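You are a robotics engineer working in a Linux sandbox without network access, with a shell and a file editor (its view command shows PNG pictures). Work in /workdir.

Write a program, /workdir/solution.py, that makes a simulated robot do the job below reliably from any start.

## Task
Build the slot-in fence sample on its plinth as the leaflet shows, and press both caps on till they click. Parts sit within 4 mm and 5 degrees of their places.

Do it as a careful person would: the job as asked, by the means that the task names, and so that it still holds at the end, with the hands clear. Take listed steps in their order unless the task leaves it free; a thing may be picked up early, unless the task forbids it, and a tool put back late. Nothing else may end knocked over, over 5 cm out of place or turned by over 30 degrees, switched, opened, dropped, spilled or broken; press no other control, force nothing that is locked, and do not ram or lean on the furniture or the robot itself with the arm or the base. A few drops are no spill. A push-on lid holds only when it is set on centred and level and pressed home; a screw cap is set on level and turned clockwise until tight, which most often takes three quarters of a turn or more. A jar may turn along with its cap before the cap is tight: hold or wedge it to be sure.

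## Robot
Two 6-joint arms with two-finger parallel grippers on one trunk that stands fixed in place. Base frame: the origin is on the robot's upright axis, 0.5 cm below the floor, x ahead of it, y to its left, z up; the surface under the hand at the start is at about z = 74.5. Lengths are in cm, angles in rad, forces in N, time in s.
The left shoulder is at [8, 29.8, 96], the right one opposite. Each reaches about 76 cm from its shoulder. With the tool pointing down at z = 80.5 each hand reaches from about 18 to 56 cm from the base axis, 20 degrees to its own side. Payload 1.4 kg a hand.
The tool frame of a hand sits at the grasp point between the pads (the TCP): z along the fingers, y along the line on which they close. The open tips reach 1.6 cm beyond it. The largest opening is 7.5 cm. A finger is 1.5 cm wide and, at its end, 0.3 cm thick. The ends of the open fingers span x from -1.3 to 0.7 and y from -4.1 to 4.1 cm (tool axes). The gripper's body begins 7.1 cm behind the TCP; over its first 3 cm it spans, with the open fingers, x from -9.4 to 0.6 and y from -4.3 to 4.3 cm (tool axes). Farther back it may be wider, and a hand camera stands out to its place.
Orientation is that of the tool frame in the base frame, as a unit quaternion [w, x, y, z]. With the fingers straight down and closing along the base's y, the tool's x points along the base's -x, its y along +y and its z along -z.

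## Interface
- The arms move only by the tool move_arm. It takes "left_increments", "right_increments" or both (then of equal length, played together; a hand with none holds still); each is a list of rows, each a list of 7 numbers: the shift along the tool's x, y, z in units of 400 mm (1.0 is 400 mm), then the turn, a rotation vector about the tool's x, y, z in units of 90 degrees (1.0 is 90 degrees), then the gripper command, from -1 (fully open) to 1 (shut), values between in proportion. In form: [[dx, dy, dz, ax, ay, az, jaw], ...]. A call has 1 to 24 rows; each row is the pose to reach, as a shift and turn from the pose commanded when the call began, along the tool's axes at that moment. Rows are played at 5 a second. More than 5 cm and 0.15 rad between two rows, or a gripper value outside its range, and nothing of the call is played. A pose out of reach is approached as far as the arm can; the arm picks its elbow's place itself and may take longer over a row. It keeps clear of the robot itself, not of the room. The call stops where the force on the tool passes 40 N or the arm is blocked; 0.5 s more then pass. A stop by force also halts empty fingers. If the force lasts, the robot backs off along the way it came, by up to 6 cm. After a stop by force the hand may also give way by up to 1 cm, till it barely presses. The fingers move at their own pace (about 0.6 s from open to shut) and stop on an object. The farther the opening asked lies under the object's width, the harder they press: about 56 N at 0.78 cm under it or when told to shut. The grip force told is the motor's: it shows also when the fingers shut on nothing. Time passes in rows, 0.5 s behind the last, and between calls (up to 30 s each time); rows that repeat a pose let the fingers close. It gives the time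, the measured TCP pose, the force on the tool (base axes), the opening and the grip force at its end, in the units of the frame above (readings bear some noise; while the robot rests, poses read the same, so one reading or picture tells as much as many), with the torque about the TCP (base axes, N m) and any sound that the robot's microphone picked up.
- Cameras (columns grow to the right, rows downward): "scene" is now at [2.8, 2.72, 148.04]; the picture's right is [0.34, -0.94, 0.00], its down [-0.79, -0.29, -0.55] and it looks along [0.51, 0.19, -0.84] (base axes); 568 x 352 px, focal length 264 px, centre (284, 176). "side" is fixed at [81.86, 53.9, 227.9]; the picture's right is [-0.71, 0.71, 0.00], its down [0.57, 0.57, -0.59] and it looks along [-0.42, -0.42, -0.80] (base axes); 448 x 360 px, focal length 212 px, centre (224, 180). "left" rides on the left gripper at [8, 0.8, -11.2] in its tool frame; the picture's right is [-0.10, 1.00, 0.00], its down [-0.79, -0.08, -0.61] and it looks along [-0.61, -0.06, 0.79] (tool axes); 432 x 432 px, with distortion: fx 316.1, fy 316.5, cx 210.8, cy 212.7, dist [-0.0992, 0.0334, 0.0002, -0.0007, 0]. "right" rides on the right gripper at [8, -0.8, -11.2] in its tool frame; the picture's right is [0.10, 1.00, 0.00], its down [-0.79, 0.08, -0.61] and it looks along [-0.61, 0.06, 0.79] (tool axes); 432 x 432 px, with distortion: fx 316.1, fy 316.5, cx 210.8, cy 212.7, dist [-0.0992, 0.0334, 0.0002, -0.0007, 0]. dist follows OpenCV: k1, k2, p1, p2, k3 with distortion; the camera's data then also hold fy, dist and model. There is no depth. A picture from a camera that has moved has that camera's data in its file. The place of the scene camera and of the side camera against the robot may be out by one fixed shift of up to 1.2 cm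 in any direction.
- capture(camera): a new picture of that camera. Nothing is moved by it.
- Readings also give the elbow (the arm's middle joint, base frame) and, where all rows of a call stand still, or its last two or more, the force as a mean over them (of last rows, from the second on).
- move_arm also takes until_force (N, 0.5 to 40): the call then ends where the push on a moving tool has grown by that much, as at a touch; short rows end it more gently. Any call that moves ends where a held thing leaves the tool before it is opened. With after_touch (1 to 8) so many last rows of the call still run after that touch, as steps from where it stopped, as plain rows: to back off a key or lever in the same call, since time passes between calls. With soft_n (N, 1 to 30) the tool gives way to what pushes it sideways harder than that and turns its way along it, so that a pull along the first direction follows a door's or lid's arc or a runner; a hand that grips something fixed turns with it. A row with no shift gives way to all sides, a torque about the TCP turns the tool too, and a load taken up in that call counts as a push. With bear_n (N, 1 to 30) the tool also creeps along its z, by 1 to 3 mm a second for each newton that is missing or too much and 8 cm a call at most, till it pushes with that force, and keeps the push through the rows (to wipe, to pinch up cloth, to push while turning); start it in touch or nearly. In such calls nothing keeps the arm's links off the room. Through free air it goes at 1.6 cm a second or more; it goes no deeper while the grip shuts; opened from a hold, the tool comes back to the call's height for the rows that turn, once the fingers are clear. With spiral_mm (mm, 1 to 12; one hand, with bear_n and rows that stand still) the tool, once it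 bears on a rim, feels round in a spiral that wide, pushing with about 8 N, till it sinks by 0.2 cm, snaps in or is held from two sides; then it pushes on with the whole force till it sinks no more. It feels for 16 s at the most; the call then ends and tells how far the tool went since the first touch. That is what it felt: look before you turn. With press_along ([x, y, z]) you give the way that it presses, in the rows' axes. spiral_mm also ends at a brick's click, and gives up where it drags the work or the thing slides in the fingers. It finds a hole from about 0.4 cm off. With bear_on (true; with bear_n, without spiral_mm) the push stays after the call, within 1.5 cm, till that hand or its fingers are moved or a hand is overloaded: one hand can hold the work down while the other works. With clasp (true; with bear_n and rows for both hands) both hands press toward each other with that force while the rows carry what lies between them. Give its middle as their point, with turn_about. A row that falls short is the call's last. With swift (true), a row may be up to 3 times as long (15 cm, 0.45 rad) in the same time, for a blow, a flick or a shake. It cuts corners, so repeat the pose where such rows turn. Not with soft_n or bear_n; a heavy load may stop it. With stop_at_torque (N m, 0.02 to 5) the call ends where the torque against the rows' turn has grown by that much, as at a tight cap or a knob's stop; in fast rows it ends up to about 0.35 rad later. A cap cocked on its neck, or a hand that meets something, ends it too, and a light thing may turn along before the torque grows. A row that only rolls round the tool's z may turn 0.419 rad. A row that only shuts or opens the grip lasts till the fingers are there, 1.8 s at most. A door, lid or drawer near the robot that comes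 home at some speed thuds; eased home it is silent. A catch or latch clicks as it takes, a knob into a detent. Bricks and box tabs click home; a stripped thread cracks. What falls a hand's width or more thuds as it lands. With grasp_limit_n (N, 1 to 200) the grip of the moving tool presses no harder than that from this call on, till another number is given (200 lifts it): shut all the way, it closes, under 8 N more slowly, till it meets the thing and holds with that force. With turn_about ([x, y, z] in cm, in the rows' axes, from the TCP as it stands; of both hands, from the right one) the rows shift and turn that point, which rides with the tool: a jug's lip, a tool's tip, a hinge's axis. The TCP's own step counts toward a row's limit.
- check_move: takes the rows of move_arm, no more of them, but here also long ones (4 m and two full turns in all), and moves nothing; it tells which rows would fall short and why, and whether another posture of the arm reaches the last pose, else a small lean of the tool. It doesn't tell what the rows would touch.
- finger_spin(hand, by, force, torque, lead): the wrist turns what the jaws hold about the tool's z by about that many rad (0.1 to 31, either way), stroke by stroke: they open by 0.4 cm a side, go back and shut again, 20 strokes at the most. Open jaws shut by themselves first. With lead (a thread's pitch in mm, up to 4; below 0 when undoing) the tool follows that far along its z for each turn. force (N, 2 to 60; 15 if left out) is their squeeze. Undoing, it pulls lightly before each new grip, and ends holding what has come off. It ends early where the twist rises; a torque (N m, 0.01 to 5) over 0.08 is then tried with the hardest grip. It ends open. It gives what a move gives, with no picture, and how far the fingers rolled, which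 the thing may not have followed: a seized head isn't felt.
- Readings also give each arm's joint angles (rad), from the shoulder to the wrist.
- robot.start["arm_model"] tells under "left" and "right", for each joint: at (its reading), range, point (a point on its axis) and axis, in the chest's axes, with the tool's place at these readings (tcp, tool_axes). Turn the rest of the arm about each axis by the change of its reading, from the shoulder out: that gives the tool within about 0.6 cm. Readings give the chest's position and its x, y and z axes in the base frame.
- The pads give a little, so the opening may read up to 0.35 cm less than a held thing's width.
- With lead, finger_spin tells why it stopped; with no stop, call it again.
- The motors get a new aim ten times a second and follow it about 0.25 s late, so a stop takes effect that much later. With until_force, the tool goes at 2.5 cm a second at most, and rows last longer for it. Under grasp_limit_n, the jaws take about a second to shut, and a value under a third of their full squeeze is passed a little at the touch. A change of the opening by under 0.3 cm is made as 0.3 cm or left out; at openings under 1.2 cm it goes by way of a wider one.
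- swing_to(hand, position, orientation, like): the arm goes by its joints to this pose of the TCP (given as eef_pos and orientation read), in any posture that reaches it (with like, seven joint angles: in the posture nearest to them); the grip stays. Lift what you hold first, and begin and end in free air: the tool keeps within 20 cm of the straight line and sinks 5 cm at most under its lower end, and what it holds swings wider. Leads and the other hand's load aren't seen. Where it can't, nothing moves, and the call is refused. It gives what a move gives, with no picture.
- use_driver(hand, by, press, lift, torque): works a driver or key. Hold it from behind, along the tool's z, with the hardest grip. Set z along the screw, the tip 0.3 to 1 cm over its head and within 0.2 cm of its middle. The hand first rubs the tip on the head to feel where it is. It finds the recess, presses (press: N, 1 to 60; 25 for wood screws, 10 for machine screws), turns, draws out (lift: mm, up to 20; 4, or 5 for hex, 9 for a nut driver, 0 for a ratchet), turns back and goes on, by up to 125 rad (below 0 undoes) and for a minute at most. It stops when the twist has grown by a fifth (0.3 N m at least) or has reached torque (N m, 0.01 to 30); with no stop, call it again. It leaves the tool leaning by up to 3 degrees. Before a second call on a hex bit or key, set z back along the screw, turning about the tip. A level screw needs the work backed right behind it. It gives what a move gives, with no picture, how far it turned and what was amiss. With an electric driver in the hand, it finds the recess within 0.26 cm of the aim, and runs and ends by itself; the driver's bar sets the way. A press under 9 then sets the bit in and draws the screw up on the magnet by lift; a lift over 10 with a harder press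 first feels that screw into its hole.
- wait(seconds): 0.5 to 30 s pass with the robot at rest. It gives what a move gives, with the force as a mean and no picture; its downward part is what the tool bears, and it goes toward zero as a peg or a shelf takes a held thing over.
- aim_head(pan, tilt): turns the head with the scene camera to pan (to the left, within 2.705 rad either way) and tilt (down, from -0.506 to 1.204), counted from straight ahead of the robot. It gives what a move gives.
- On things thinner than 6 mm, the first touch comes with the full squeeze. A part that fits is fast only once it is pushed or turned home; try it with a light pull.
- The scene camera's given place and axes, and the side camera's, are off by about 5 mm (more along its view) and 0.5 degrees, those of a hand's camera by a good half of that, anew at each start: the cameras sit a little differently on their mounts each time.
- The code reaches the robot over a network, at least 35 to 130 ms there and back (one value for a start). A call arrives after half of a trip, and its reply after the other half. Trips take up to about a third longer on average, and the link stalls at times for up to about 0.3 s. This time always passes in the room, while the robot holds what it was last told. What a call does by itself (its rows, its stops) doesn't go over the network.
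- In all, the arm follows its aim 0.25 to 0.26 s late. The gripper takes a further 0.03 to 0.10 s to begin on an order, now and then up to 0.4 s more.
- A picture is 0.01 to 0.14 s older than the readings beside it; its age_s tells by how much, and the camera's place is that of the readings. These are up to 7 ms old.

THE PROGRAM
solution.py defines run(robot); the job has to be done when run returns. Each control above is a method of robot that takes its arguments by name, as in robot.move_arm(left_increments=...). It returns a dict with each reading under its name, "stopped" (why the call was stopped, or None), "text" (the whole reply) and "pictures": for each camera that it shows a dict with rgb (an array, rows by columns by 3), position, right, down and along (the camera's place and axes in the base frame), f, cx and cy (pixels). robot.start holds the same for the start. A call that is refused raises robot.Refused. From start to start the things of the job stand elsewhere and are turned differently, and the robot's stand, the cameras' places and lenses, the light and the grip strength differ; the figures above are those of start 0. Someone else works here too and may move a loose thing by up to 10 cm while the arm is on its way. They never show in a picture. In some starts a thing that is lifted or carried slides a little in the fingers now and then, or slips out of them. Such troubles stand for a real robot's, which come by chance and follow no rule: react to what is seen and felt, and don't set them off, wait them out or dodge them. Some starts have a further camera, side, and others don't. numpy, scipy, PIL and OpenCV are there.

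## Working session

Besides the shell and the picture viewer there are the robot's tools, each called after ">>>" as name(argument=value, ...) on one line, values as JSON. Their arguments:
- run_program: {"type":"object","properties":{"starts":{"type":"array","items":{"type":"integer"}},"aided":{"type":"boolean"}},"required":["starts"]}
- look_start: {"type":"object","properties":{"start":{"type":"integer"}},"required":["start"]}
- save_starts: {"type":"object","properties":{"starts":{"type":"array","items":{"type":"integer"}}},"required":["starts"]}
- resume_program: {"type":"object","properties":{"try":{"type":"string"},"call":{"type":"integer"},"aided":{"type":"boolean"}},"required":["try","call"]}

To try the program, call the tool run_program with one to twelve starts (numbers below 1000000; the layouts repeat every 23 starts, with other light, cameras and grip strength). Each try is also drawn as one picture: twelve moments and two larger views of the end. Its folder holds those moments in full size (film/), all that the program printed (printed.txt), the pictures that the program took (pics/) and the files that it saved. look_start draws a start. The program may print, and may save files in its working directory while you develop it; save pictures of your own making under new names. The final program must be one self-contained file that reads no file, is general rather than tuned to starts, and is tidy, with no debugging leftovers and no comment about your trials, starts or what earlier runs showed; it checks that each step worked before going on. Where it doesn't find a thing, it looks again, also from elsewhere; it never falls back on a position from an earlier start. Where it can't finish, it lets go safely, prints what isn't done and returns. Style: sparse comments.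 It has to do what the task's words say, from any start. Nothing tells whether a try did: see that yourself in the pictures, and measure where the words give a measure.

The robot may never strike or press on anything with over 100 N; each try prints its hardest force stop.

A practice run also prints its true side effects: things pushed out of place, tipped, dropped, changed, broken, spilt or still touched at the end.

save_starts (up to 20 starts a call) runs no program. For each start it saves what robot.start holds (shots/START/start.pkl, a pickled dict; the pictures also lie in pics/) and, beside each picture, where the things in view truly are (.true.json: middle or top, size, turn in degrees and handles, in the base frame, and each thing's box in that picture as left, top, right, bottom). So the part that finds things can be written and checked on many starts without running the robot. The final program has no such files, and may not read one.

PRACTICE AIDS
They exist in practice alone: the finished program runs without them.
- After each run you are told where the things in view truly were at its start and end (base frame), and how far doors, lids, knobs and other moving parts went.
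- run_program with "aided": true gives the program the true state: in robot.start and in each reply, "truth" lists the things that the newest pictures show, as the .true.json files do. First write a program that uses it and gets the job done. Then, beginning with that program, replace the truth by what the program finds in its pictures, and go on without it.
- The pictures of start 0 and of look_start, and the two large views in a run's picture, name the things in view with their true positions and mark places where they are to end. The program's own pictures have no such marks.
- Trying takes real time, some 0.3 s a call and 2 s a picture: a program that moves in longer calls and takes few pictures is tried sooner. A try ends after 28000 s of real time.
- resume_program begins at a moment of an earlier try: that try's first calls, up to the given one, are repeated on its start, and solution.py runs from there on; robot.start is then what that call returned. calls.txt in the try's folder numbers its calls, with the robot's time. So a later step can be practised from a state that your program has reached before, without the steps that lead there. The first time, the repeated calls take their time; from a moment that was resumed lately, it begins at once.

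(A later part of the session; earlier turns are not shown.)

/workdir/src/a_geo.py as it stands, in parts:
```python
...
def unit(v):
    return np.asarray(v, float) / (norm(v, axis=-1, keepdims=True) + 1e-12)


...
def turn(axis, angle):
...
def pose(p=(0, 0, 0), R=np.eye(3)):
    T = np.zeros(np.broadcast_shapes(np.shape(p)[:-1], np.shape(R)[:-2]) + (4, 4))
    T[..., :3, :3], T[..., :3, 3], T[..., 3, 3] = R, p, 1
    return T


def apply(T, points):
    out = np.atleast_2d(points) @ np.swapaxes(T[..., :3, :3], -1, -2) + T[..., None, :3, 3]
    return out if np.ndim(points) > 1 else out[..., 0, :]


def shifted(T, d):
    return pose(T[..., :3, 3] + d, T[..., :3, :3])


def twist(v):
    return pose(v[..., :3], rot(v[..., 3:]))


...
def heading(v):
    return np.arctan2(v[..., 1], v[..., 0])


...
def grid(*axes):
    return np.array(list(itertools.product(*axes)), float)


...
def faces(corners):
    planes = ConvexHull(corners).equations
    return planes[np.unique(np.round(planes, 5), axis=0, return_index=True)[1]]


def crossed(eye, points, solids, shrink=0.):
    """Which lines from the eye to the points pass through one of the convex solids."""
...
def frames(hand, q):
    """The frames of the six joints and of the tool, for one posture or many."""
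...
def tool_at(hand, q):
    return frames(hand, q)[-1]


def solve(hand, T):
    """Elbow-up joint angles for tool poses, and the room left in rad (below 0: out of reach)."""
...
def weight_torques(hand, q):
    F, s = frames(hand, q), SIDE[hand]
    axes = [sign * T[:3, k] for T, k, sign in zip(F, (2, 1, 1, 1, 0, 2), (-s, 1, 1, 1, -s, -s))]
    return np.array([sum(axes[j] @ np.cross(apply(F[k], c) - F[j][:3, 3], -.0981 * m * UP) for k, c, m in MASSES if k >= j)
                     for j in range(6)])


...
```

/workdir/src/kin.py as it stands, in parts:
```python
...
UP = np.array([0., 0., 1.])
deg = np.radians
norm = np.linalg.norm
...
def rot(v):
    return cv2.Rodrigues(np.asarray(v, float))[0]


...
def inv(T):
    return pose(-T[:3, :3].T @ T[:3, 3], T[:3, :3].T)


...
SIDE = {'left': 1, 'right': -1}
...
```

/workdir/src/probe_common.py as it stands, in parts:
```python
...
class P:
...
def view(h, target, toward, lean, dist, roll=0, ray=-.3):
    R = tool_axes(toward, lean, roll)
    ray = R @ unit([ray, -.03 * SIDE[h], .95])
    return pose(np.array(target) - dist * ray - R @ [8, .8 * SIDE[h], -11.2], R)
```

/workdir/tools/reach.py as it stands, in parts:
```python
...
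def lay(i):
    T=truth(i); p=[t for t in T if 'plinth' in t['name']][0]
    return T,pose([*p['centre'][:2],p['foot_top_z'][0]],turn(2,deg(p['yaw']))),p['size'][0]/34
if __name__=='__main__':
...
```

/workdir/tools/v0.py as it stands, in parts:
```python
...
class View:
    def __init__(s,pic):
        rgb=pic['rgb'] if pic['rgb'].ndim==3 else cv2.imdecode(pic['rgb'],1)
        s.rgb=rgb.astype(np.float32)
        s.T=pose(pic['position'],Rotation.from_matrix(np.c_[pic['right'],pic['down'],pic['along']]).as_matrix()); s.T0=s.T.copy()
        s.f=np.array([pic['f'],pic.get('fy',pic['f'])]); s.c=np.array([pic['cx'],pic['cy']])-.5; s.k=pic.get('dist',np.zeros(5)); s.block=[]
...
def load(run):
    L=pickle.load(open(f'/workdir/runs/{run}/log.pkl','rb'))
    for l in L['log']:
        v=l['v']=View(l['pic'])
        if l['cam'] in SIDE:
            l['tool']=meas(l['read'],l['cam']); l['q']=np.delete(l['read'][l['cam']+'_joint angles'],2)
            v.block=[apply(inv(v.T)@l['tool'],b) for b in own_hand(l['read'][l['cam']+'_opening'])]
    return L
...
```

```bash
cd /workdir; cat > src/b_world.py <<'E'
# ---------------------------------------------------------------- the parts, at nominal size

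SOCKET_X, SOCKET_TOP, SOCKET_FLOOR = 11., 5.5, 2.3
POST_HALF, POST_LENGTH, FOOT, GROOVE_HALF, WEB_HALF = 2., 22.7, 3.3, 1.05, .95
BAR_LENGTH, BAR_THICK, SLAT_HEIGHT = 19.9, 1.8, 3.
CAP_HALF, CAP_HEIGHT, SKIRT = 2.35, 2.2, .8
POST_TOP = SOCKET_FLOOR + POST_LENGTH
STACK = ['rail', 'larch', 'larch', 'larch', 'teal', 'larch', 'rail']


def span(half, middle=0.):
    return middle - half, middle + half


def ring(x, y, z):
    c = [(x[0], y[0], z), (x[1], y[0], z), (x[1], y[1], z), (x[0], y[1], z)]
    return [(c[i - 1], c[i]) for i in range(4)]


def uprights(x, y, z):
    return [((a, b, z[0]), (a, b, z[1])) for a in x for b in y]


def wires(x, y, z):
    return ring(x, y, z[0]) + ring(x, y, z[1]) + uprights(x, y, z)


class Shape:
    """Convex solids, and edges: the `tinted` ones bound faces of the part's own colour."""

    def __init__(self, solids, tinted, plain=()):
        self.solids = [faces(corners) for corners in solids]
        self.edges = np.array(list(tinted) + list(plain), float)
        self.tinted = np.arange(len(self.edges)) < len(tinted)
        corners = np.concatenate(solids)
        self.middle, self.half = (corners.max(0) + corners.min(0)) / 2, np.ptp(corners, axis=0) / 2


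def plinth_shape():
    board = span(17.05), span(6.02), (.49, 2.26)
    solids, plain = [grid(*board)], ring(span(5.5), (-5.1, -3.1), 2.28)
    for x in (-SOCKET_X, SOCKET_X):
        plate, socket = (span(4.02, x), span(4.02), (2.26, 2.68)), (span(2.45, x), span(2.45), (2.68, SOCKET_TOP))
        solids += [grid(*plate), grid(*socket[:2], (2.68, SOCKET_TOP - .1))]
        plain += ring(*plate[:2], 2.68) + uprights(*socket) + ring(*socket[:2], SOCKET_TOP)
    return Shape(solids, wires(*board), plain)


def post_shape():
    w, low, top = span(POST_HALF), -POST_LENGTH / 2, POST_LENGTH / 2
    foot, z = (w, w, (low, low + FOOT)), (low + FOOT, top)
    flanges = [(w, (GROOVE_HALF, POST_HALF), z), (w, (-POST_HALF, -GROOVE_HALF), z)]
    solids = [grid(*b) for b in flanges + [foot, (span(WEB_HALF), span(GROOVE_HALF), z)]]
    tinted = ring(w, w, z[0]) + uprights(w, w, z) + [e for f in flanges for e in ring(*f[:2], top)]
    return Shape(solids, tinted, uprights(*foot) + ring(w, w, low))


def bar_shape(height):
    box = span(BAR_LENGTH / 2), span(BAR_THICK / 2), span(height / 2)
    return Shape([grid(*box)], wires(*box))


def cap_shape():
    w, low = span(CAP_HALF), -CAP_HEIGHT / 2
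    skirt, apex = (w, w, (low, low + SKIRT)), (0, 0, -low)
    return Shape([np.vstack([grid(*skirt), apex])], wires(*skirt) + [(c, apex) for c in grid(w, w, [low + SKIRT])])


def finger_corners(width, side):
    corners = [(.6, 0, TIP), (-.3, 0, TIP), (.6, .3, TIP), (-.3, .3, TIP), (.7, 0, -5.9), (-5.6, 0, -5.9), (.7, 2.5, -5.9),
               (-5.6, 2.5, -5.9)]
    return (np.array(corners) + [0, width / 2, 0]) * [1, side, 1]


def fingers_shape():
    outline = np.array([((-.4, 3.75, 1.2), (-3.3, 3.75, -2.9)), ((.6, 4.08, 1.5), (.6, 4.4, -.7)),
                        ((.6, 4.65, -1.5), (.6, 6., -4.8))])
    solids = [grid((0, .1), span(.01, 3.9 * s), (0, .1)) for s in (1, -1)]
    return Shape(solids, np.r_[outline, outline * [1, -1, 1]])


SHAPES = {'plinth': plinth_shape(), 'post': post_shape(), 'rail': bar_shape(BAR_THICK), 'larch': bar_shape(SLAT_HEIGHT),
          'teal': bar_shape(SLAT_HEIGHT), 'cap': cap_shape(), 'fingers': fingers_shape()}
HAND_SOLIDS = [faces(grid(*b)) for b in [((-9.8, 1.6), span(5.), (-10, -6)), (span(3.6, -4.4), span(3.6), (-21, -10))]]
CAMERA_SOLID = faces(grid((0, 11), span(2.8), (-15, -10)))
LINK_SOLIDS = [(1, faces(grid(span(4.5), span(4.5), (0, 31)))), (2, faces(grid((-10, 3), span(4.5), (-4, 27)))),
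               (3, faces(grid((-10, 4), span(4), (-4, 11))))]


# ---------------------------------------------------------------- what is believed about the world

JOINT_ERRORS = {'offset': deg([1.5, 1.5, 1.5, 3, 3, 3]), 'gain': [.006, .015, .008, .006, .004, .004],
                'sag': [1e-6, .001, .001, .005, .005, .005], 'backlash': [.001, .0007, .0005, .0007, .001, .001],
                'slop': [.001, .001, .0012, .002, .002, .002]}
USUAL_BACKLASH = np.array([-.0017, -.0008, -.0003, -.0004, -.0004, -.0005])
USUAL_POSTURE = np.array([.4, .5, 1.5, .4, QUARTER, 0])


class Thing:
    def __init__(self, kind, slot):
        self.kind, self.slot, self.shape = kind, slot, SHAPES[kind]
        self.on, self.at, self.scaled = None, np.eye(4), np.zeros(3)


class World:
    """One Gaussian belief over the arms' and cameras' errors, the parts' size, the table and every part's pose."""

    def __init__(self, table):
        self.x, self.P = np.zeros(0), np.zeros((0, 0))
        self.slots = {'size': self.extend([.05], 1.), 'table': self.extend([.9], table),
                      'scene': self.extend([.8, .8, .8, .01, .01, .01])}
        for hand in SIDE:
            self.slots[hand, 'camera'] = self.extend([.25, .25, .45, .005, .005, .005])
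            for name, sigma in JOINT_ERRORS.items():
                self.slots[hand, name] = self.extend(sigma, USUAL_BACKLASH if name == 'backlash' else 0.)
        self.things = [Thing(kind, self.extend([1e-4] * 6)) for kind in ['plinth', 'post', 'post', *STACK, 'cap', 'cap']]
        self.plinth = self.things[0]
        self.q, self.way, self.opening, self.mount = {}, {hand: np.zeros(6) for hand in SIDE}, {}, {}

    def extend(self, sigma, value=0.):
        n = len(self.x)
        self.x, self.P = np.r_[self.x, value + np.zeros(len(sigma))], np.pad(self.P, (0, len(sigma)))
        self.doubt(slice(n, None), sigma)
        return slice(n, len(self.x))

    def doubt(self, slot, sigma):
        self.P[slot, slot] += np.diag(np.square(sigma)) if np.ndim(sigma) == 1 else sigma

    def get(self, name, x=None):
        return (self.x if x is None else x)[..., self.slots[name]]

    @property
    def size(self):
        return self.get('size')[0]

    @property
    def table(self):
        return self.get('table')[0]

    def moved(self, hand, q):
        """Takes new joint readings; the unexplained part of the arm's error fades with the way travelled."""
        step = q - self.q.get(hand, q)
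        self.q[hand] = q
        self.way[hand] = np.where(abs(step) > .001, np.sign(step), self.way[hand])
        slot, keep = self.slots[hand, 'slop'], np.exp(-norm(step) / 1.5 - .1 * (abs(step) > .001))
        self.x[slot] *= keep
        self.P[slot] *= keep[:, None]
        self.P[:, slot] *= keep
        self.doubt(slot, np.sqrt(1 - keep ** 2) * JOINT_ERRORS['slop'])

    def joint_error(self, hand, q, x=None):
        factors = 1, q - USUAL_POSTURE, weight_torques(hand, q), self.way[hand], 1
        return sum(self.get((hand, name), x) * f for name, f in zip(JOINT_ERRORS, factors))

    def posture(self, hand, x=None):
        return self.q[hand] + self.joint_error(hand, self.q[hand], x)

    def frame(self, name, x=None):
        if name in SIDE:
            return tool_at(name, self.posture(name, x))
        return pose(self.get('table', x) * UP) if name == 'table' else self.place(self.plinth, x)

    def place(self, thing, x=None):
        d, at = (self.x if x is None else x)[..., thing.slot], thing.at
        local = pose(at[:3, 3] + d[..., :3] + self.get('size', x) * thing.scaled, rot(d[..., 3:]) @ at[:3, :3])
        return self.frame(thing.on, x) @ local

    def put(self, thing, on, at, sigma, scaled=(0, 0, 0)):
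        """Starts a part's pose afresh: `at` in the frame `on`, plus an offset that scales with the parts."""
        thing.on, thing.at, thing.scaled = on, at, np.array(scaled, float)
        self.x[thing.slot] = self.P[thing.slot] = self.P[:, thing.slot] = 0
        self.doubt(thing.slot, sigma)

    def put_on_table(self, thing, T, spread, swing):
        R, shape = resting(T[:3, :3]), thing.shape
        height = 0. if thing is self.plinth else abs(R[2]) @ shape.half
        self.put(thing, 'table', pose(T[:3, 3] * [1, 1, 0], R), [spread, spread, .01, .001, .001, swing], height * UP)

    def known(self, kind=None):
        return [t for t in self.things if t.on and kind in (None, t.kind)]

    def held(self, hand):
        return next((t for t in self.things if t.on == hand), None)

    def box(self, thing):
        return self.place(thing) @ pose(thing.shape.middle * self.size), thing.shape.half * self.size


def resting(R):
    """The nearest orientation with one of the part's axes upright."""
    k = abs(R[2]).argmax()
    axis = np.cross(R[:, k] * np.sign(R[2, k]), UP)
    return rot(unit(axis) * np.arcsin(norm(axis))) @ R


E
cat > src/c_sight.py <<'E'
# ---------------------------------------------------------------- seeing

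EDGE_NOISE, EDGE_BIAS, MODEL_ERROR = .45, .3, .012
BINS = 12


def ramp(v, low, high):
    return np.clip((v - low) / (high - low), 0, 1).astype(np.float32)


def sample(image, u):
    u = np.float32(u).reshape(len(u), -1, 2)
    return cv2.remap(image, u[..., 0], u[..., 1], cv2.INTER_LINEAR, borderMode=cv2.BORDER_REPLICATE)


class View:
    """A picture, with the means to fit the parts' edges to it and so to correct the world."""

    def __init__(self, world, camera, picture):
        self.world, self.camera, self.rng = world, camera, np.random.default_rng(0)
        axes = np.c_[picture['right'], picture['down'], picture['along']]
        self.given = pose(picture['position'], Rotation.from_matrix(axes).as_matrix())
        self.f = np.array([picture['f'], picture.get('fy', picture['f'])])
        self.centre, self.dist = np.array([picture['cx'], picture['cy']]) - .5, picture.get('dist', (0, 0))
        self.rgb = np.float32(picture['rgb'])
        self.extent = np.array(self.rgb.shape[1::-1])
        upper = self.rgb[:self.extent[1] * 2 // 3].reshape(-1, 3)
        light = upper.sum(1)
        white = np.median(upper[(light >= np.percentile(light, 55)) & (light <= np.percentile(light, 95))], 0)
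        self.rgb *= 160 / np.maximum(white, 20)
        r, g, b = np.log(cv2.GaussianBlur(self.rgb, (0, 0), .7) + 12).transpose(2, 0, 1)
        level = np.exp((r + g + b) / 3) - 12
        orange, teal = ramp(r - b, .25, .5) * ramp(r - g, .05, .16), ramp(g - r, .12, .35)
        dark, grey = ramp(level, 95, 60), ramp(np.maximum(abs(r - b), abs(r - g)), .35, .2)
        self.like = {'larch': orange, 'cap': orange, 'teal': teal, 'post': dark * grey, 'fingers': dark,
                     'plinth': ramp(level, 120, 80), 'rail': grey * ramp(level, 35, 60)}
        self.slopes = None

    def eye(self, x=None):
        w = self.world
        if self.camera in SIDE:
            return w.frame(self.camera, x) @ w.mount[self.camera] @ twist(w.get((self.camera, 'camera'), x))
        d = w.get('scene', x)
        return shifted(self.given @ twist(d * [0, 0, 0, 1, 1, 1]), d[..., :3])

    def seen_as(self, thing, x=None):
        """Takes the part's nominal shape into the camera's frame."""
        scale = np.ones(1) if thing.kind == 'fingers' else self.world.get('size', x)
        return inv(self.eye(x)) @ self.world.place(thing, x) @ pose(R=scale[..., None] * np.eye(3))

    def pixels(self, D, points):
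        p = apply(D, points)
        xy = p[..., :2] / np.maximum(p[..., 2:], 1)
        r = (xy ** 2).sum(-1, keepdims=True).clip(max=1.5)
        return xy * (1 + self.dist[0] * r + self.dist[1] * r * r) * self.f + self.centre

    def screens(self, thing):
        """What may hide a part: (camera frame to its frame, its solids)."""
        w, eye = self.world, self.eye()
        if thing.kind == 'fingers':
            return []
        out = [(inv(self.seen_as(t)), t.shape.solids) for t in w.known() if t is not thing]
        return out + [(inv(T) @ eye, solids) for hand in SIDE for T, solids in arm_solids(w, hand, hand != self.camera)]

    def marks(self, thing, D, screens, step=5, most=40):
        """Points along the part's visible edges: edge index, place, pixel, normal (outward), whether on the outline."""
        E, solids, Di = thing.shape.edges, thing.shape.solids, inv(D)
        counts = (norm(self.pixels(D, E[:, 0]) - self.pixels(D, E[:, 1]), axis=1) / step).astype(int).clip(0, most)
        e = np.repeat(np.arange(len(E)), counts)
        t = (np.arange(len(e)) - np.repeat(np.cumsum(counts) - counts, counts) + .5) / counts[e]
        points = E[e, 0] + t[:, None] * (E[e, 1] - E[e, 0])
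        u, p = self.pixels(D, points), apply(D, points)
        ok = (u > 4).all(1) & (u < self.extent - 5).all(1) & (p[:, 2] > 4)
        ok[ok] = ~crossed(Di[:3, 3], points[ok], solids, .04)
        for T, others in screens:
            ok[ok] = ~crossed(T[:3, 3], apply(T, p[ok]), others, .04)
        e, points, u, p = e[ok], points[ok], u[ok], p[ok]
        n = unit(self.pixels(D, points + .01 * unit(E[e, 1] - E[e, 0])) - u)[:, ::-1] * [-1, 1]
        beside = np.c_[n, 0 * e] * p[:, 2:] * 1.2 / self.f[0]
        plus, minus = (crossed(Di[:3, 3], apply(Di, 3 * (p + s * beside)), solids) for s in (1, -1))
        return e, points, u, np.where((plus & ~minus)[:, None], -n, n), plus != minus

    def snap(self, thing, e, u, n, outline, reach):
        """The offset along each normal to the likeliest edge in the picture, and whether there is one."""
        d = np.arange(-int(reach.max()) - 3, int(reach.max()) + 4)
        line, along = u[:, None] + d[:, None] * n[:, None], n[:, None, ::-1] * [-1, 1]
        colour = sum(sample(self.rgb, line + k * along) for k in (-1.5, 0, 1.5)) / 3
        g = norm(colour[:, 2:] - colour[:, :-2], axis=-1)
        before, peak, after = g[:, :-2], g[:, 1:-1], g[:, 2:]
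        strength = peak / (colour[:, 2:-2].mean(-1) + 25)
        like = sample(self.like[thing.kind], line)
        inner, outer = like[:, :-4], like[:, 4:]
        fits = np.where(outline[:, None], inner * (1 - .6 * outer), np.maximum(inner, outer))
        fits = np.where(thing.shape.tinted[e, None], fits, 1)
        score = strength / (strength + .3) * (.1 + fits) * np.exp(-(d[2:-2] / reach[:, None]) ** 2)
        score *= (peak > before) & (peak >= after) & (strength > .12) & (fits > .15) & (abs(d[2:-2]) <= reach[:, None] + .5)
        best = np.arange(len(u)), score.argmax(1)
        fine = .5 * (before - after) / np.minimum(before - 2 * peak + after, -1e-6)
        return (d[2:-2] + fine)[best], score[best] > 0

    def evidence(self, thing, e, u, n, outline, radius):
        """How well the picture bears out these marks, for every shift of them up to a radius."""
        if self.slopes is None:
            log = np.log(cv2.GaussianBlur(self.rgb, (0, 0), .8) + 20)
            gx, gy = cv2.Sobel(log, -1, 1, 0) / 8, cv2.Sobel(log, -1, 0, 1) / 8
            across = [norm(gx * np.cos(a) + gy * np.sin(a), axis=-1) for a in np.arange(BINS) * np.pi / BINS]
            clean = [np.float32(across[k] - 1.5 * across[k - BINS // 2]).clip(0) for k in range(BINS)]
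            self.slopes = [cv2.GaussianBlur(m / (m + .04), (0, 0), 1.) for m in clean]

        def around(image, at):
            return cv2.getRectSubPix(image, (2 * radius + 1,) * 2, tuple(np.round(at)))

        like, total = self.like[thing.kind], 0
        for tinted, at, normal, rim in zip(thing.shape.tinted[e], u, n, outline):
            edge = around(self.slopes[int(round(heading(normal) * BINS / np.pi)) % BINS], at)
            if tinted and rim:
                inner = around(like, at - 2 * normal)
                edge = edge * (.3 + .7 * inner) + .5 * (inner - around(like, at + 3 * normal))
            total = total + edge
        return total / max(len(u), 1)

    def coarse(self, thing, L, screens):
        """Tries poses drawn from the belief, each at every shift; gives the state (in units of L) that matches best."""
        x0 = self.world.x
        e, points, u0, n, outline = self.marks(thing, self.seen_as(thing), screens)
        keep = slice(None, None, len(e) // 70 + 1)
        e, points, u0, n, outline = e[keep], points[keep], u0[keep], n[keep], outline[keep]
        J = (self.pixels(self.seen_as(thing, x0 + 1e-3 * L.T), points) - u0) / 1e-3
        mean = J.mean(1)
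        C = mean.T @ mean + np.eye(2)
        radius = int(min(3.5 * np.sqrt(C.diagonal().max()) + 2, 90))
        shifts = np.stack(np.meshgrid(*[np.arange(-radius, radius + 1)] * 2), -1)
        prior = .004 * ((shifts @ inv(C)) * shifts).sum(-1)
        best, z = -np.inf, np.zeros(len(x0))
        warp = np.sqrt(((J - mean[:, None]) ** 2).sum(0).mean())
        for spread in (1., .5, .25):
            for trial in z + spread * self.rng.normal(size=(int(np.clip(8 * warp, 2, 40)), len(z))) * (warp > .5):
                u = self.pixels(self.seen_as(thing, x0 + L @ (trial - mean @ inv(C) @ mean.T @ trial)), points)
                score = self.evidence(thing, e, u, n, outline, radius) - prior
                if score.max() > best:
                    best, z, goal = score.max(), trial, np.round(u) + shifts.reshape(-1, 2)[score.argmax()]
        A, z = J.reshape(len(x0), -1).T / np.sqrt(len(e) / 4), np.zeros(len(x0))
        for _ in range(4):
            miss = (goal - self.pixels(self.seen_as(thing, x0 + L @ z), points)).ravel() / np.sqrt(len(e) / 4)
            z = z + np.linalg.solve(np.eye(len(z)) + A.T @ A, A.T @ miss - z)
        return z

    def fit(self, thing, need=.6, least=14):
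        """Fits one part. True: found, and the world is corrected. False: not where it was thought. None: not in view."""
        w, screens = self.world, self.screens(thing)
        e, points, u, n, _ = self.marks(thing, self.seen_as(thing), screens)
        if len(e) < least:
            return None
        L = np.linalg.cholesky(w.P + 1e-14 * np.eye(len(w.x)))
        sigma = norm(self.pixels(self.seen_as(thing, w.x + 1e-3 * L.T), points) - u, axis=0).max() / 1e-3
        z = self.coarse(thing, L, screens) if sigma > 2.5 else np.zeros(len(w.x))
        for reach in np.minimum((7, 4, 2.5, 2), 2 + 3 * sigma):
            D = self.seen_as(thing, w.x + L @ z)
            e, points, u, n, outline = self.marks(thing, D, screens)
            if len(e) < least:
                return False
            offset, found = self.snap(thing, e, u, n, outline, np.full(len(e), reach))
            J = ((self.pixels(self.seen_as(thing, w.x + L @ z + 1e-3 * L.T), points) - u) * n).sum(-1).T / 1e-3
            goal, member = offset + J @ z, e == np.unique(e)[:, None]
            bias = EDGE_BIAS ** 2 + (MODEL_ERROR * self.f[0] / np.median(apply(D, points)[:, 2])) ** 2
            for _ in range(4):
                weight = found / (1 + ((goal - J @ z) / (.3 * reach)) ** 2) ** (1 if reach > 3 else 2) / EDGE_NOISE ** 2
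                both = np.c_[J, goal]
                sums = (member * weight) @ both
                H = (both.T * weight) @ both - (sums.T / (member @ weight + 1 / bias)) @ sums
                information = np.eye(len(z)) + H[:-1, :-1]
                z = np.linalg.solve(information, H[:-1, -1])
        agree = found & (abs(goal - J @ z) < 1.2)
        telling = outline if outline.sum() >= least / 2 else np.ones(len(e), bool)
        self.last = dict(thing=thing, u=u, n=n, offset=goal - J @ z, agree=agree, found=found, e=e, z=z @ z, sigma=sigma,
                         support=agree[telling].mean(), points=points)
        if agree[telling].mean() < need or z @ z > 30:
            return False
        w.x, w.P = w.x + L @ z, L @ np.linalg.solve(information, L.T)
        return True


def arm_solids(world, hand, whole=True):
    F = frames(hand, world.posture(hand))
    solids = HAND_SOLIDS + [faces(finger_corners(world.opening[hand], side)) for side in (1, -1)]
    if not whole:
        return [(F[6], solids)]
    return [(F[6], solids + [CAMERA_SOLID])] + [(F[k], [planes]) for k, planes in LINK_SOLIDS]


E
cat > tools/lib.py <<'E'
import glob,pickle,os,sys,time
_src=''.join(open(f).read() for f in sorted(glob.glob('/workdir/src/[a-f]_*.py')))
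open('/tmp/fence.py','w').write(_src); sys.path.insert(0,'/tmp')
from fence import *
np.set_printoptions(precision=3,suppress=True,linewidth=220)
KIND={'fence plinth':'plinth','grooved post':'post','fence rail':'rail','larch slat':'larch','teal slat':'teal','pyramid cap':'cap'}
def meas(r,h):
    w,x,y,z=r[h+'_orientation']; return pose(r[h+'_eef_pos'],Rotation.from_quat([x,y,z,w]).as_matrix())
def take(w,r):
    for h in SIDE: w.moved(h,np.delete(np.array(r[h+'_joint angles']),2)); w.opening[h]=r[h+'_opening']
def decode(p): return {**p,'rgb':cv2.imdecode(p['rgb'],1)} if p['rgb'].ndim<3 else p
def canvas(v,sc=2): return cv2.resize((255*(v.rgb[...,::-1].clip(0,255)/255)**.7).astype(np.uint8),None,fx=sc,fy=sc,interpolation=cv2.INTER_CUBIC)
def dots(im,l,ok,sc=2):
    for p,a,f in zip(l['u'],l['agree'],l['found']): cv2.circle(im,tuple(np.round((p+.5)*sc-.5).astype(int)),0,((0,255,0) if ok else (255,200,0)) if a else (0,0,255) if f else (255,0,255),2)
def sheet(ims,cols,out='/workdir/v/a.png'):
    h=max(i.shape[0] for i in ims);w=max(i.shape[1] for i in ims); M=np.zeros((-(-len(ims)//cols)*h,cols*w,3),np.uint8)
    for k,i in enumerate(ims): M[k//cols*h:k//cols*h+i.shape[0],k%cols*w:k%cols*w+i.shape[1]]=i
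    cv2.imwrite(out,M)
E
cat > tools/t1.py <<'E'
from lib import *
run=sys.argv[1]; L=pickle.load(open(f'/workdir/runs/{run}/log.pkl','rb')); w=World(74.)
rng=np.random.default_rng(0); tr={}
for t in L['truth']:
    k=KIND.get(t['name'])
    if k:
        th=[a for a in w.things if a.kind==k and not a.on][0]; tr[th]=t
        w.put_on_table(th,pose(t['centre']+rng.normal(0,.7,3),turn(2,deg(t['yaw']+rng.normal(0,2)))),1.,.05)
ims=[];res={}
for i,l in enumerate(L['log']):
    take(w,l['read']); v=View(w,l['cam'],decode(l['pic']))
    if l['cam'] in SIDE: w.mount.setdefault(l['cam'],inv(meas(l['read'],l['cam']))@v.given)
    im=canvas(v); out=[]; t0=time.time()
    for th in sorted(w.known(),key=lambda t:(t.kind!='plinth',t.kind not in l['tag'])):
        v.last=None; ok=v.fit(th)
        if v.last:
            a=v.last; dots(im,a,ok); out.append('%s%s n%d s%.1f %.2f z%.0f'%(th.kind,'' if ok else '!',len(a['u']),a['sigma'],a['support'],a['z']))
            if ok and l['cam'] in SIDE:
                for e in np.unique(a['e']):
                    m=(a['e']==e)&a['found']
                    if m.sum()>1: res.setdefault((th.kind,e),[]).append(np.median(a['offset'][m]))
    ims.append(im); print(i,l['cam'][0],l['tag'][:6],'%.1fs'%(time.time()-t0),' | '.join(out))
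print('size',w.size,'table',w.table,tr[w.plinth]['foot_top_z'],tr[w.plinth]['size'][0]/34)
for th,t in tr.items(): T=w.place(th); print(th.kind,T[:2,3]-t['centre'][:2],round(np.degrees(heading(T[:3,0]))-t['yaw'],1))
for h in SIDE: print(h,np.degrees(w.get((h,'offset'))),w.get((h,'camera')),w.get((h,'gain')),w.get((h,'sag')),w.get((h,'backlash')))
sheet([ims[int(k)] for k in sys.argv[2:]],2)
E
cd tools; python t1.py 007_start0 1 2 25 27
```

```text
0 s survey 0.5s plinth n124 s5.5 0.98 z1 | post n44 s4.5 1.00 z3 | post n32 s4.6 1.00 z2 | rail n33 s3.7 1.00 z3 | larch n44 s4.2 1.00 z1 | larch n31 s4.1 0.95 z1 | larch n38 s3.5 1.00 z1 | teal n33 s3.5 1.00 z0 | larch n33 s3.3 1.00 z0 | rail n36 s3.6 1.00 z1 | cap n19 s3.4 0.83 z2 | cap n18 s3.4 0.92 z1
1 s survey 0.3s plinth n124 s0.2 1.00 z0 | post n44 s0.4 1.00 z0 | post n33 s0.4 1.00 z0 | rail n33 s3.2 1.00 z0 | larch n44 s0.3 1.00 z0 | larch n29 s0.5 0.90 z0 | larch n38 s0.4 1.00 z0 | teal n33 s0.5 1.00 z0 | larch n33 s0.5 1.00 z0 | rail n36 s3.6 1.00 z0 | cap n19 s0.4 0.92 z0 | cap n18 s0.4 0.67 z0
2 l plinth 0.7s plinth n280 s48.8 0.91 z1 | post n25 s0.8 1.00 z1 | rail n44 s3.9 0.94 z0 | cap n80 s1.4 0.78 z1
3 l plinth 0.4s plinth n297 s7.0 0.88 z5 | post n70 s0.4 1.00 z2 | larch n29 s0.5 0.65 z0 | larch! n21 s0.5 0.43 z0 | rail n20 s0.2 0.86 z0 | cap! n70 s1.4 0.59 z1 | cap n40 s0.3 0.86 z1
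4 l plinth 0.3s plinth n398 s4.3 1.00 z1 | post n18 s0.6 0.64 z0
5 l plinth 0.3s plinth n377 s2.5 0.98 z2 | post n64 s0.5 0.82 z1 | larch n19 s0.9 0.75 z1
6 l plinth 0.4s plinth n300 s2.3 0.85 z2 | post n95 s0.8 0.92 z6 | post n92 s0.6 0.86 z2 | rail! n14 s6.8 0.56 z0 | larch n30 s0.5 0.89 z2 | teal n34 s0.9 1.00 z0 | larch n34 s0.7 0.73 z0 | cap! n32 s0.5 0.33 z1
7 l plinth 0.4s plinth n262 s5.2 0.90 z1 | post n64 s0.3 0.78 z1 | larch! n33 s0.3 0.55 z1 | rail n26 s0.4 1.00 z0 | cap! n63 s1.3 0.41 z4 | cap n29 s0.4 1.00 z0
8 l plinth 0.3s plinth n301 s2.1 0.82 z1 | post n78 s0.4 0.85 z3 | larch n39 s0.3 0.96 z0 | teal n32 s0.7 1.00 z0 | cap! n28 s1.2 0.29 z1 | cap! n81 s0.5 0.57 z1
9 l plinth 0.4s plinth n345 s3.6 0.83 z13 | post n92 s0.3 0.73 z1 | larch! n32 s0.4 0.47 z0 | cap! n52 s0.6 0.53 z1
10 l plinth 0.3s plinth n323 s1.9 1.00 z0 | post! n58 s0.3 0.31 z1 | larch n68 s0.5 0.82 z1 | rail n24 s0.5 0.94 z0 | cap! n60 s0.3 0.50 z0
11 l plinth 0.4s plinth n290 s1.5 0.91 z1 | post n77 s0.3 1.00 z1 | rail n35 s7.1 0.74 z0 | larch n25 s0.3 1.00 z0 | teal n53 s0.4 1.00 z0 | larch n45 s0.4 0.86 z0 | cap! n26 s1.0 0.14 z4 | cap n43 s0.4 0.69 z1
12 l plinth 0.2s plinth n353 s1.8 0.83 z2
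13 l plinth 0.3s plinth n301 s1.2 0.94 z0 | post n19 s0.4 1.00 z1 | post n104 s0.3 0.83 z3 | larch n35 s0.2 1.00 z0 | teal n28 s0.3 1.00 z0 | larch n15 s0.4 1.00 z0 | cap! n54 s0.3 0.38 z1
14 l plinth 0.3s plinth n341 s2.2 0.91 z1 | post! n83 s0.3 0.48 z0 | larch n27 s0.3 0.67 z0 | cap! n45 s0.5 0.50 z0
15 l plinth 0.3s plinth n295 s1.6 0.88 z1 | post n56 s0.2 1.00 z0 | rail n32 s0.5 0.67 z2 | teal n59 s0.4 0.97 z0 | larch! n43 s0.4 0.46 z0 | cap! n33 s1.0 0.53 z2 | cap! n20 s0.3 0.15 z0
16 l plinth 0.2s plinth n212 s2.3 0.86 z8 | cap n43 s2.2 0.81 z6
17 l plinth 0.3s plinth n244 s1.7 0.89 z1 | post n47 s0.3 0.96 z1 | larch n40 s0.3 1.00 z0 | larch n47 s0.2 0.69 z0 | rail n41 s0.2 0.97 z0 | cap! n66 s0.4 0.56 z8 | cap n43 s0.2 0.75 z0
18 l plinth 0.3s plinth n286 s1.6 0.98 z0 | post n21 s0.2 1.00 z0 | rail n44 s0.3 0.72 z0 | cap n24 s0.6 0.68 z4 | cap n75 s0.3 0.79 z0
19 l plinth 0.2s plinth n273 s1.9 0.63 z8
20 l plinth 0.2s plinth n267 s1.8 0.87 z1 | larch! n22 s0.3 0.53 z0 | cap! n41 s0.4 0.39 z0
21 l plinth 0.2s plinth n381 s2.1 0.73 z2 | post! n28 s0.3 0.59 z0
22 l plinth 0.3s plinth n279 s1.7 0.99 z2 | post! n84 s0.4 0.37 z1 | larch n55 s0.3 0.73 z0 | cap! n14 s0.3 0.50 z0
23 l plinth 0.3s plinth n332 s2.4 0.79 z1 | post n85 s0.3 0.74 z3 | teal n18 s0.3 0.77 z0 | larch! n29 s0.4 0.24 z0
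24 l groove 0.2s post! n143 s1.2 0.55 z7 | larch n30 s1.1 0.70 z1
25 l fence  0.2s plinth n92 s1.2 1.00 z6 | rail! n123 s1.3 0.49 z10 | teal n134 s0.7 1.00 z2 | larch n86 s0.6 0.98 z1
26 l larch  0.2s plinth n28 s1.0 0.78 z2 | larch n139 s2.1 0.92 z1 | rail! n69 s0.8 0.33 z0
27 l teal s 0.3s plinth n146 s1.0 0.92 z6 | teal n135 s0.6 1.00 z3 | post n82 s0.7 0.84 z7 | rail! n72 s0.9 0.53 z4 | larch n120 s0.5 0.98 z0
28 l larch  0.3s plinth! n75 s1.0 0.33 z7 | larch n129 s1.2 0.89 z4 | post! n89 s0.5 0.06 z1 | rail! n79 s1.4 0.36 z2 | teal n136 s0.5 0.95 z2
29 l pyrami 0.3s plinth n218 s1.7 0.87 z1 | cap! n126 s0.6 0.59 z3 | cap n70 s0.3 0.62 z0 | post n35 s0.2 0.67 z0 | larch! n56 s0.4 0.58 z1 | larch! n43 s0.2 0.44 z0
30 r plinth 0.8s plinth n281 s38.5 0.97 z6 | rail n29 s0.4 1.00 z1 | larch n36 s0.5 0.81 z1 | teal n33 s0.3 1.00 z0 | larch n28 s0.3 0.68 z0 | cap! n36 s0.3 0.59 z0 | cap n64 s0.4 0.71 z1
31 r plinth 0.4s plinth n275 s3.6 0.98 z3 | post! n59 s0.4 0.31 z0 | rail n32 s0.3 0.76 z0 | teal n24 s0.2 0.94 z0 | cap! n54 s0.3 0.56 z0 | cap n73 s0.3 0.83 z3
32 r plinth 0.3s plinth n270 s8.9 0.85 z5 | cap! n137 s1.0 0.45 z1
33 r plinth 0.4s plinth n277 s2.9 0.98 z4 | post! n17 s0.3 0.23 z0 | teal n25 s0.3 0.89 z0 | cap! n66 s0.4 0.50 z2 | cap n62 s0.3 0.79 z0
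34 r plinth 0.3s plinth n256 s1.6 0.88 z1 | post n33 s0.2 0.89 z1 | teal n25 s0.2 0.94 z0 | larch n29 s0.2 0.61 z0 | cap! n35 s0.3 0.45 z2 | cap! n109 s0.4 0.57 z2
35 r plinth 0.4s plinth n243 s3.4 0.78 z3 | post! n45 s0.3 0.58 z0 | rail n29 s0.3 0.79 z2 | larch n21 s1.4 0.83 z2 | teal n34 s0.2 0.91 z0 | larch n19 s0.2 0.69 z0 | cap n57 s0.3 0.62 z1 | cap! n78 s0.2 0.51 z0
36 r plinth 0.3s plinth n291 s2.1 0.91 z5 | post n73 s0.4 0.80 z1 | larch! n34 s0.9 0.54 z4 | larch! n24 s0.2 0.47 z0 | cap n80 s0.4 0.62 z2
37 r plinth 0.4s plinth n311 s3.0 0.91 z1 | post! n71 s0.3 0.50 z1 | rail n24 s0.3 1.00 z0 | larch n22 s0.3 0.64 z0 | teal n26 s0.2 1.00 z0 | larch! n20 s0.2 0.50 z0 | cap! n57 s0.3 0.57 z0 | cap! n77 s0.4 0.28 z0
38 r plinth 0.3s plinth n315 s1.9 0.84 z3 | post! n88 s0.3 0.60 z2 | rail n20 s0.3 0.62 z0 | larch n30 s0.4 0.74 z0 | teal n42 s0.3 0.86 z0 | larch n41 s0.2 0.96 z0 | cap! n57 s0.4 0.55 z2 | cap! n57 s0.3 0.41 z0
39 r plinth 0.3s plinth n309 s1.5 0.90 z1 | post n77 s0.3 0.98 z0 | larch n24 s0.3 0.64 z0 | teal n14 s0.2 1.00 z0 | larch n20 s0.2 0.73 z0 | cap! n74 s0.5 0.18 z2 | cap! n45 s0.4 0.12 z0
40 r plinth 0.4s plinth n266 s1.8 0.86 z3 | post n61 s0.2 0.75 z2 | post! n35 s0.4 0.21 z3 | rail n28 s0.3 0.78 z0 | larch n23 s0.7 0.89 z1 | larch n15 s0.3 0.67 z0 | larch n47 s0.4 0.65 z1 | teal n25 s0.2 1.00 z0 | larch! n20 s0.2 0.46 z0 | rail n21 s1.1 0.80 z1 | cap! n44 s0.2 0.56 z0 | cap n58 s0.2 0.69 z0
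41 r plinth 0.3s plinth n300 s1.7 0.88 z1 | post n64 s0.3 0.93 z2 | post n72 s0.3 1.00 z2 | larch n46 s0.2 0.90 z0 | cap! n61 s0.4 0.37 z2 | cap! n49 s0.3 0.43 z1
42 r plinth 0.2s plinth n281 s2.0 0.84 z2 | larch n26 s0.3 1.00 z1 | cap! n116 s0.5 0.56 z2
43 r plinth 0.3s plinth n296 s2.0 0.81 z6 | post n36 s0.2 0.81 z0 | rail n37 s0.3 0.88 z0 | teal n34 s0.2 0.91 z0 | larch! n26 s0.2 0.29 z0 | cap n58 s0.4 0.61 z1 | cap! n79 s0.4 0.58 z4
44 r plinth 0.4s plinth n301 s1.5 0.79 z1 | post n76 s0.2 0.96 z0 | post n23 s0.3 0.92 z1 | larch n34 s0.2 0.95 z0 | teal n25 s0.2 0.94 z0 | larch! n27 s0.2 0.53 z0 | cap! n61 s0.4 0.30 z1 | cap! n42 s0.2 0.36 z0
45 r plinth 0.3s plinth n253 s2.9 0.74 z2 | cap! n50 s0.4 0.42 z1
46 r plinth 0.3s plinth n311 s1.9 0.92 z1 | post! n46 s0.2 0.30 z0 | rail n36 s0.3 0.91 z0 | teal n35 s0.2 0.96 z0 | larch n16 s0.2 0.91 z0 | cap! n65 s0.3 0.56 z1 | cap! n68 s0.3 0.41 z0
47 r plinth 0.2s plinth n259 s2.4 0.75 z0 | cap! n92 s0.5 0.44 z3
48 r plinth 0.2s plinth n341 s1.7 0.79 z4 | cap! n52 s0.7 0.04 z0 | cap! n37 s0.5 0.04 z0
49 r plinth 0.3s plinth n305 s1.3 0.89 z1 | post! n45 s0.3 0.50 z0 | rail! n30 s0.4 0.29 z0 | cap! n82 s0.3 0.59 z1
50 r plinth 0.4s plinth n298 s1.9 0.81 z4 | post! n61 s0.2 0.55 z0 | post! n20 s0.5 0.10 z2 | rail n22 s0.3 1.00 z0 | larch n33 s0.6 0.91 z0 | teal n23 s0.2 1.00 z0 | larch n22 s0.2 0.64 z0 | cap n55 s0.3 0.66 z1 | cap n46 s0.3 0.60 z0
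51 r plinth 0.4s plinth n331 s2.7 0.89 z3 | post n74 s0.2 0.62 z1 | rail n26 s0.2 0.83 z0 | teal n28 s0.2 1.00 z0 | larch! n17 s0.2 0.50 z0 | cap! n24 s0.4 0.15 z0
52 r groove 0.3s post! n156 s1.9 0.51 z12 | larch n91 s2.3 0.98 z7 | rail n16 s0.5 0.93 z0
53 r larch  0.3s plinth n42 s2.0 1.00 z4 | larch n126 s0.7 0.94 z3 | larch n81 s0.3 0.88 z0 | post n70 s0.3 0.64 z1 | rail n110 s0.3 0.66 z0
54 r larch  0.2s larch! n140 s1.9 0.53 z6 | post! n81 s1.5 0.39 z4 | rail! n129 s2.1 0.42 z3
55 r fence  0.3s plinth! n16 s1.5 0.50 z1 | rail n131 s1.7 1.00 z2 | post! n15 s0.4 0.00 z0 | larch n69 s1.1 0.67 z0 | larch n90 s0.4 0.72 z1
56 r pyrami 0.3s plinth n236 s1.5 0.87 z4 | cap n25 s0.6 0.79 z0 | cap! n115 s0.3 0.58 z1 | larch n34 s0.8 0.94 z1 | larch n50 s0.3 0.72 z0 | rail! n42 s0.4 0.56 z0
size 0.9854421561645692 table 74.80363411339265 [74.5, 79.9] 0.9852941176470589
plinth [-0.683 -0.464] -1.0
post [-0.168 -0.392] 11.0
post [-1.119 -0.578] -1.6
rail [-0.347 -0.199] -0.3
larch [-1.234 -0.321] -0.8
larch [-0.463  0.08 ] -1.3
larch [-1.145 -0.612] -0.6
teal [-0.314 -0.21 ] -0.8
larch [-0.186 -0.192] -1.5
rail [-1.239 -0.569] -0.6
cap [-0.714 -0.183] -1.0
cap [-0.853 -0.296] -1.1
left [ 0.849 -0.464 -0.259  1.909  0.634 -0.898] [-0.13   0.008  0.149 -0.004  0.003  0.004] [-0.     0.004 -0.001 -0.003  0.003 -0.   ] [ 0.     0.001  0.001  0.001 -0.    -0.003] [-0.002 -0.001 -0.    -0.     0.    -0.001]
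right [-1.939 -0.6    0.243  4.018 -2.428 -0.383] [-0.183  0.125  0.206  0.002 -0.     0.001] [ 0.004  0.002  0.001  0.002 -0.004  0.   ] [ 0.     0.001  0.     0.006  0.    -0.001] [-0.002 -0.001 -0.    -0.    -0.001 -0.001]
```

```bash
cd /workdir/tools; python t1.py 007_start0 24 29 54 28 >/dev/null; python -c "
import cv2
a=cv2.imread('/workdir/v/a.png'); cv2.imwrite('/workdir/v/a.png',cv2.vconcat([a[:560],a[864:864+560]]))"
```

```text
(no output)
```

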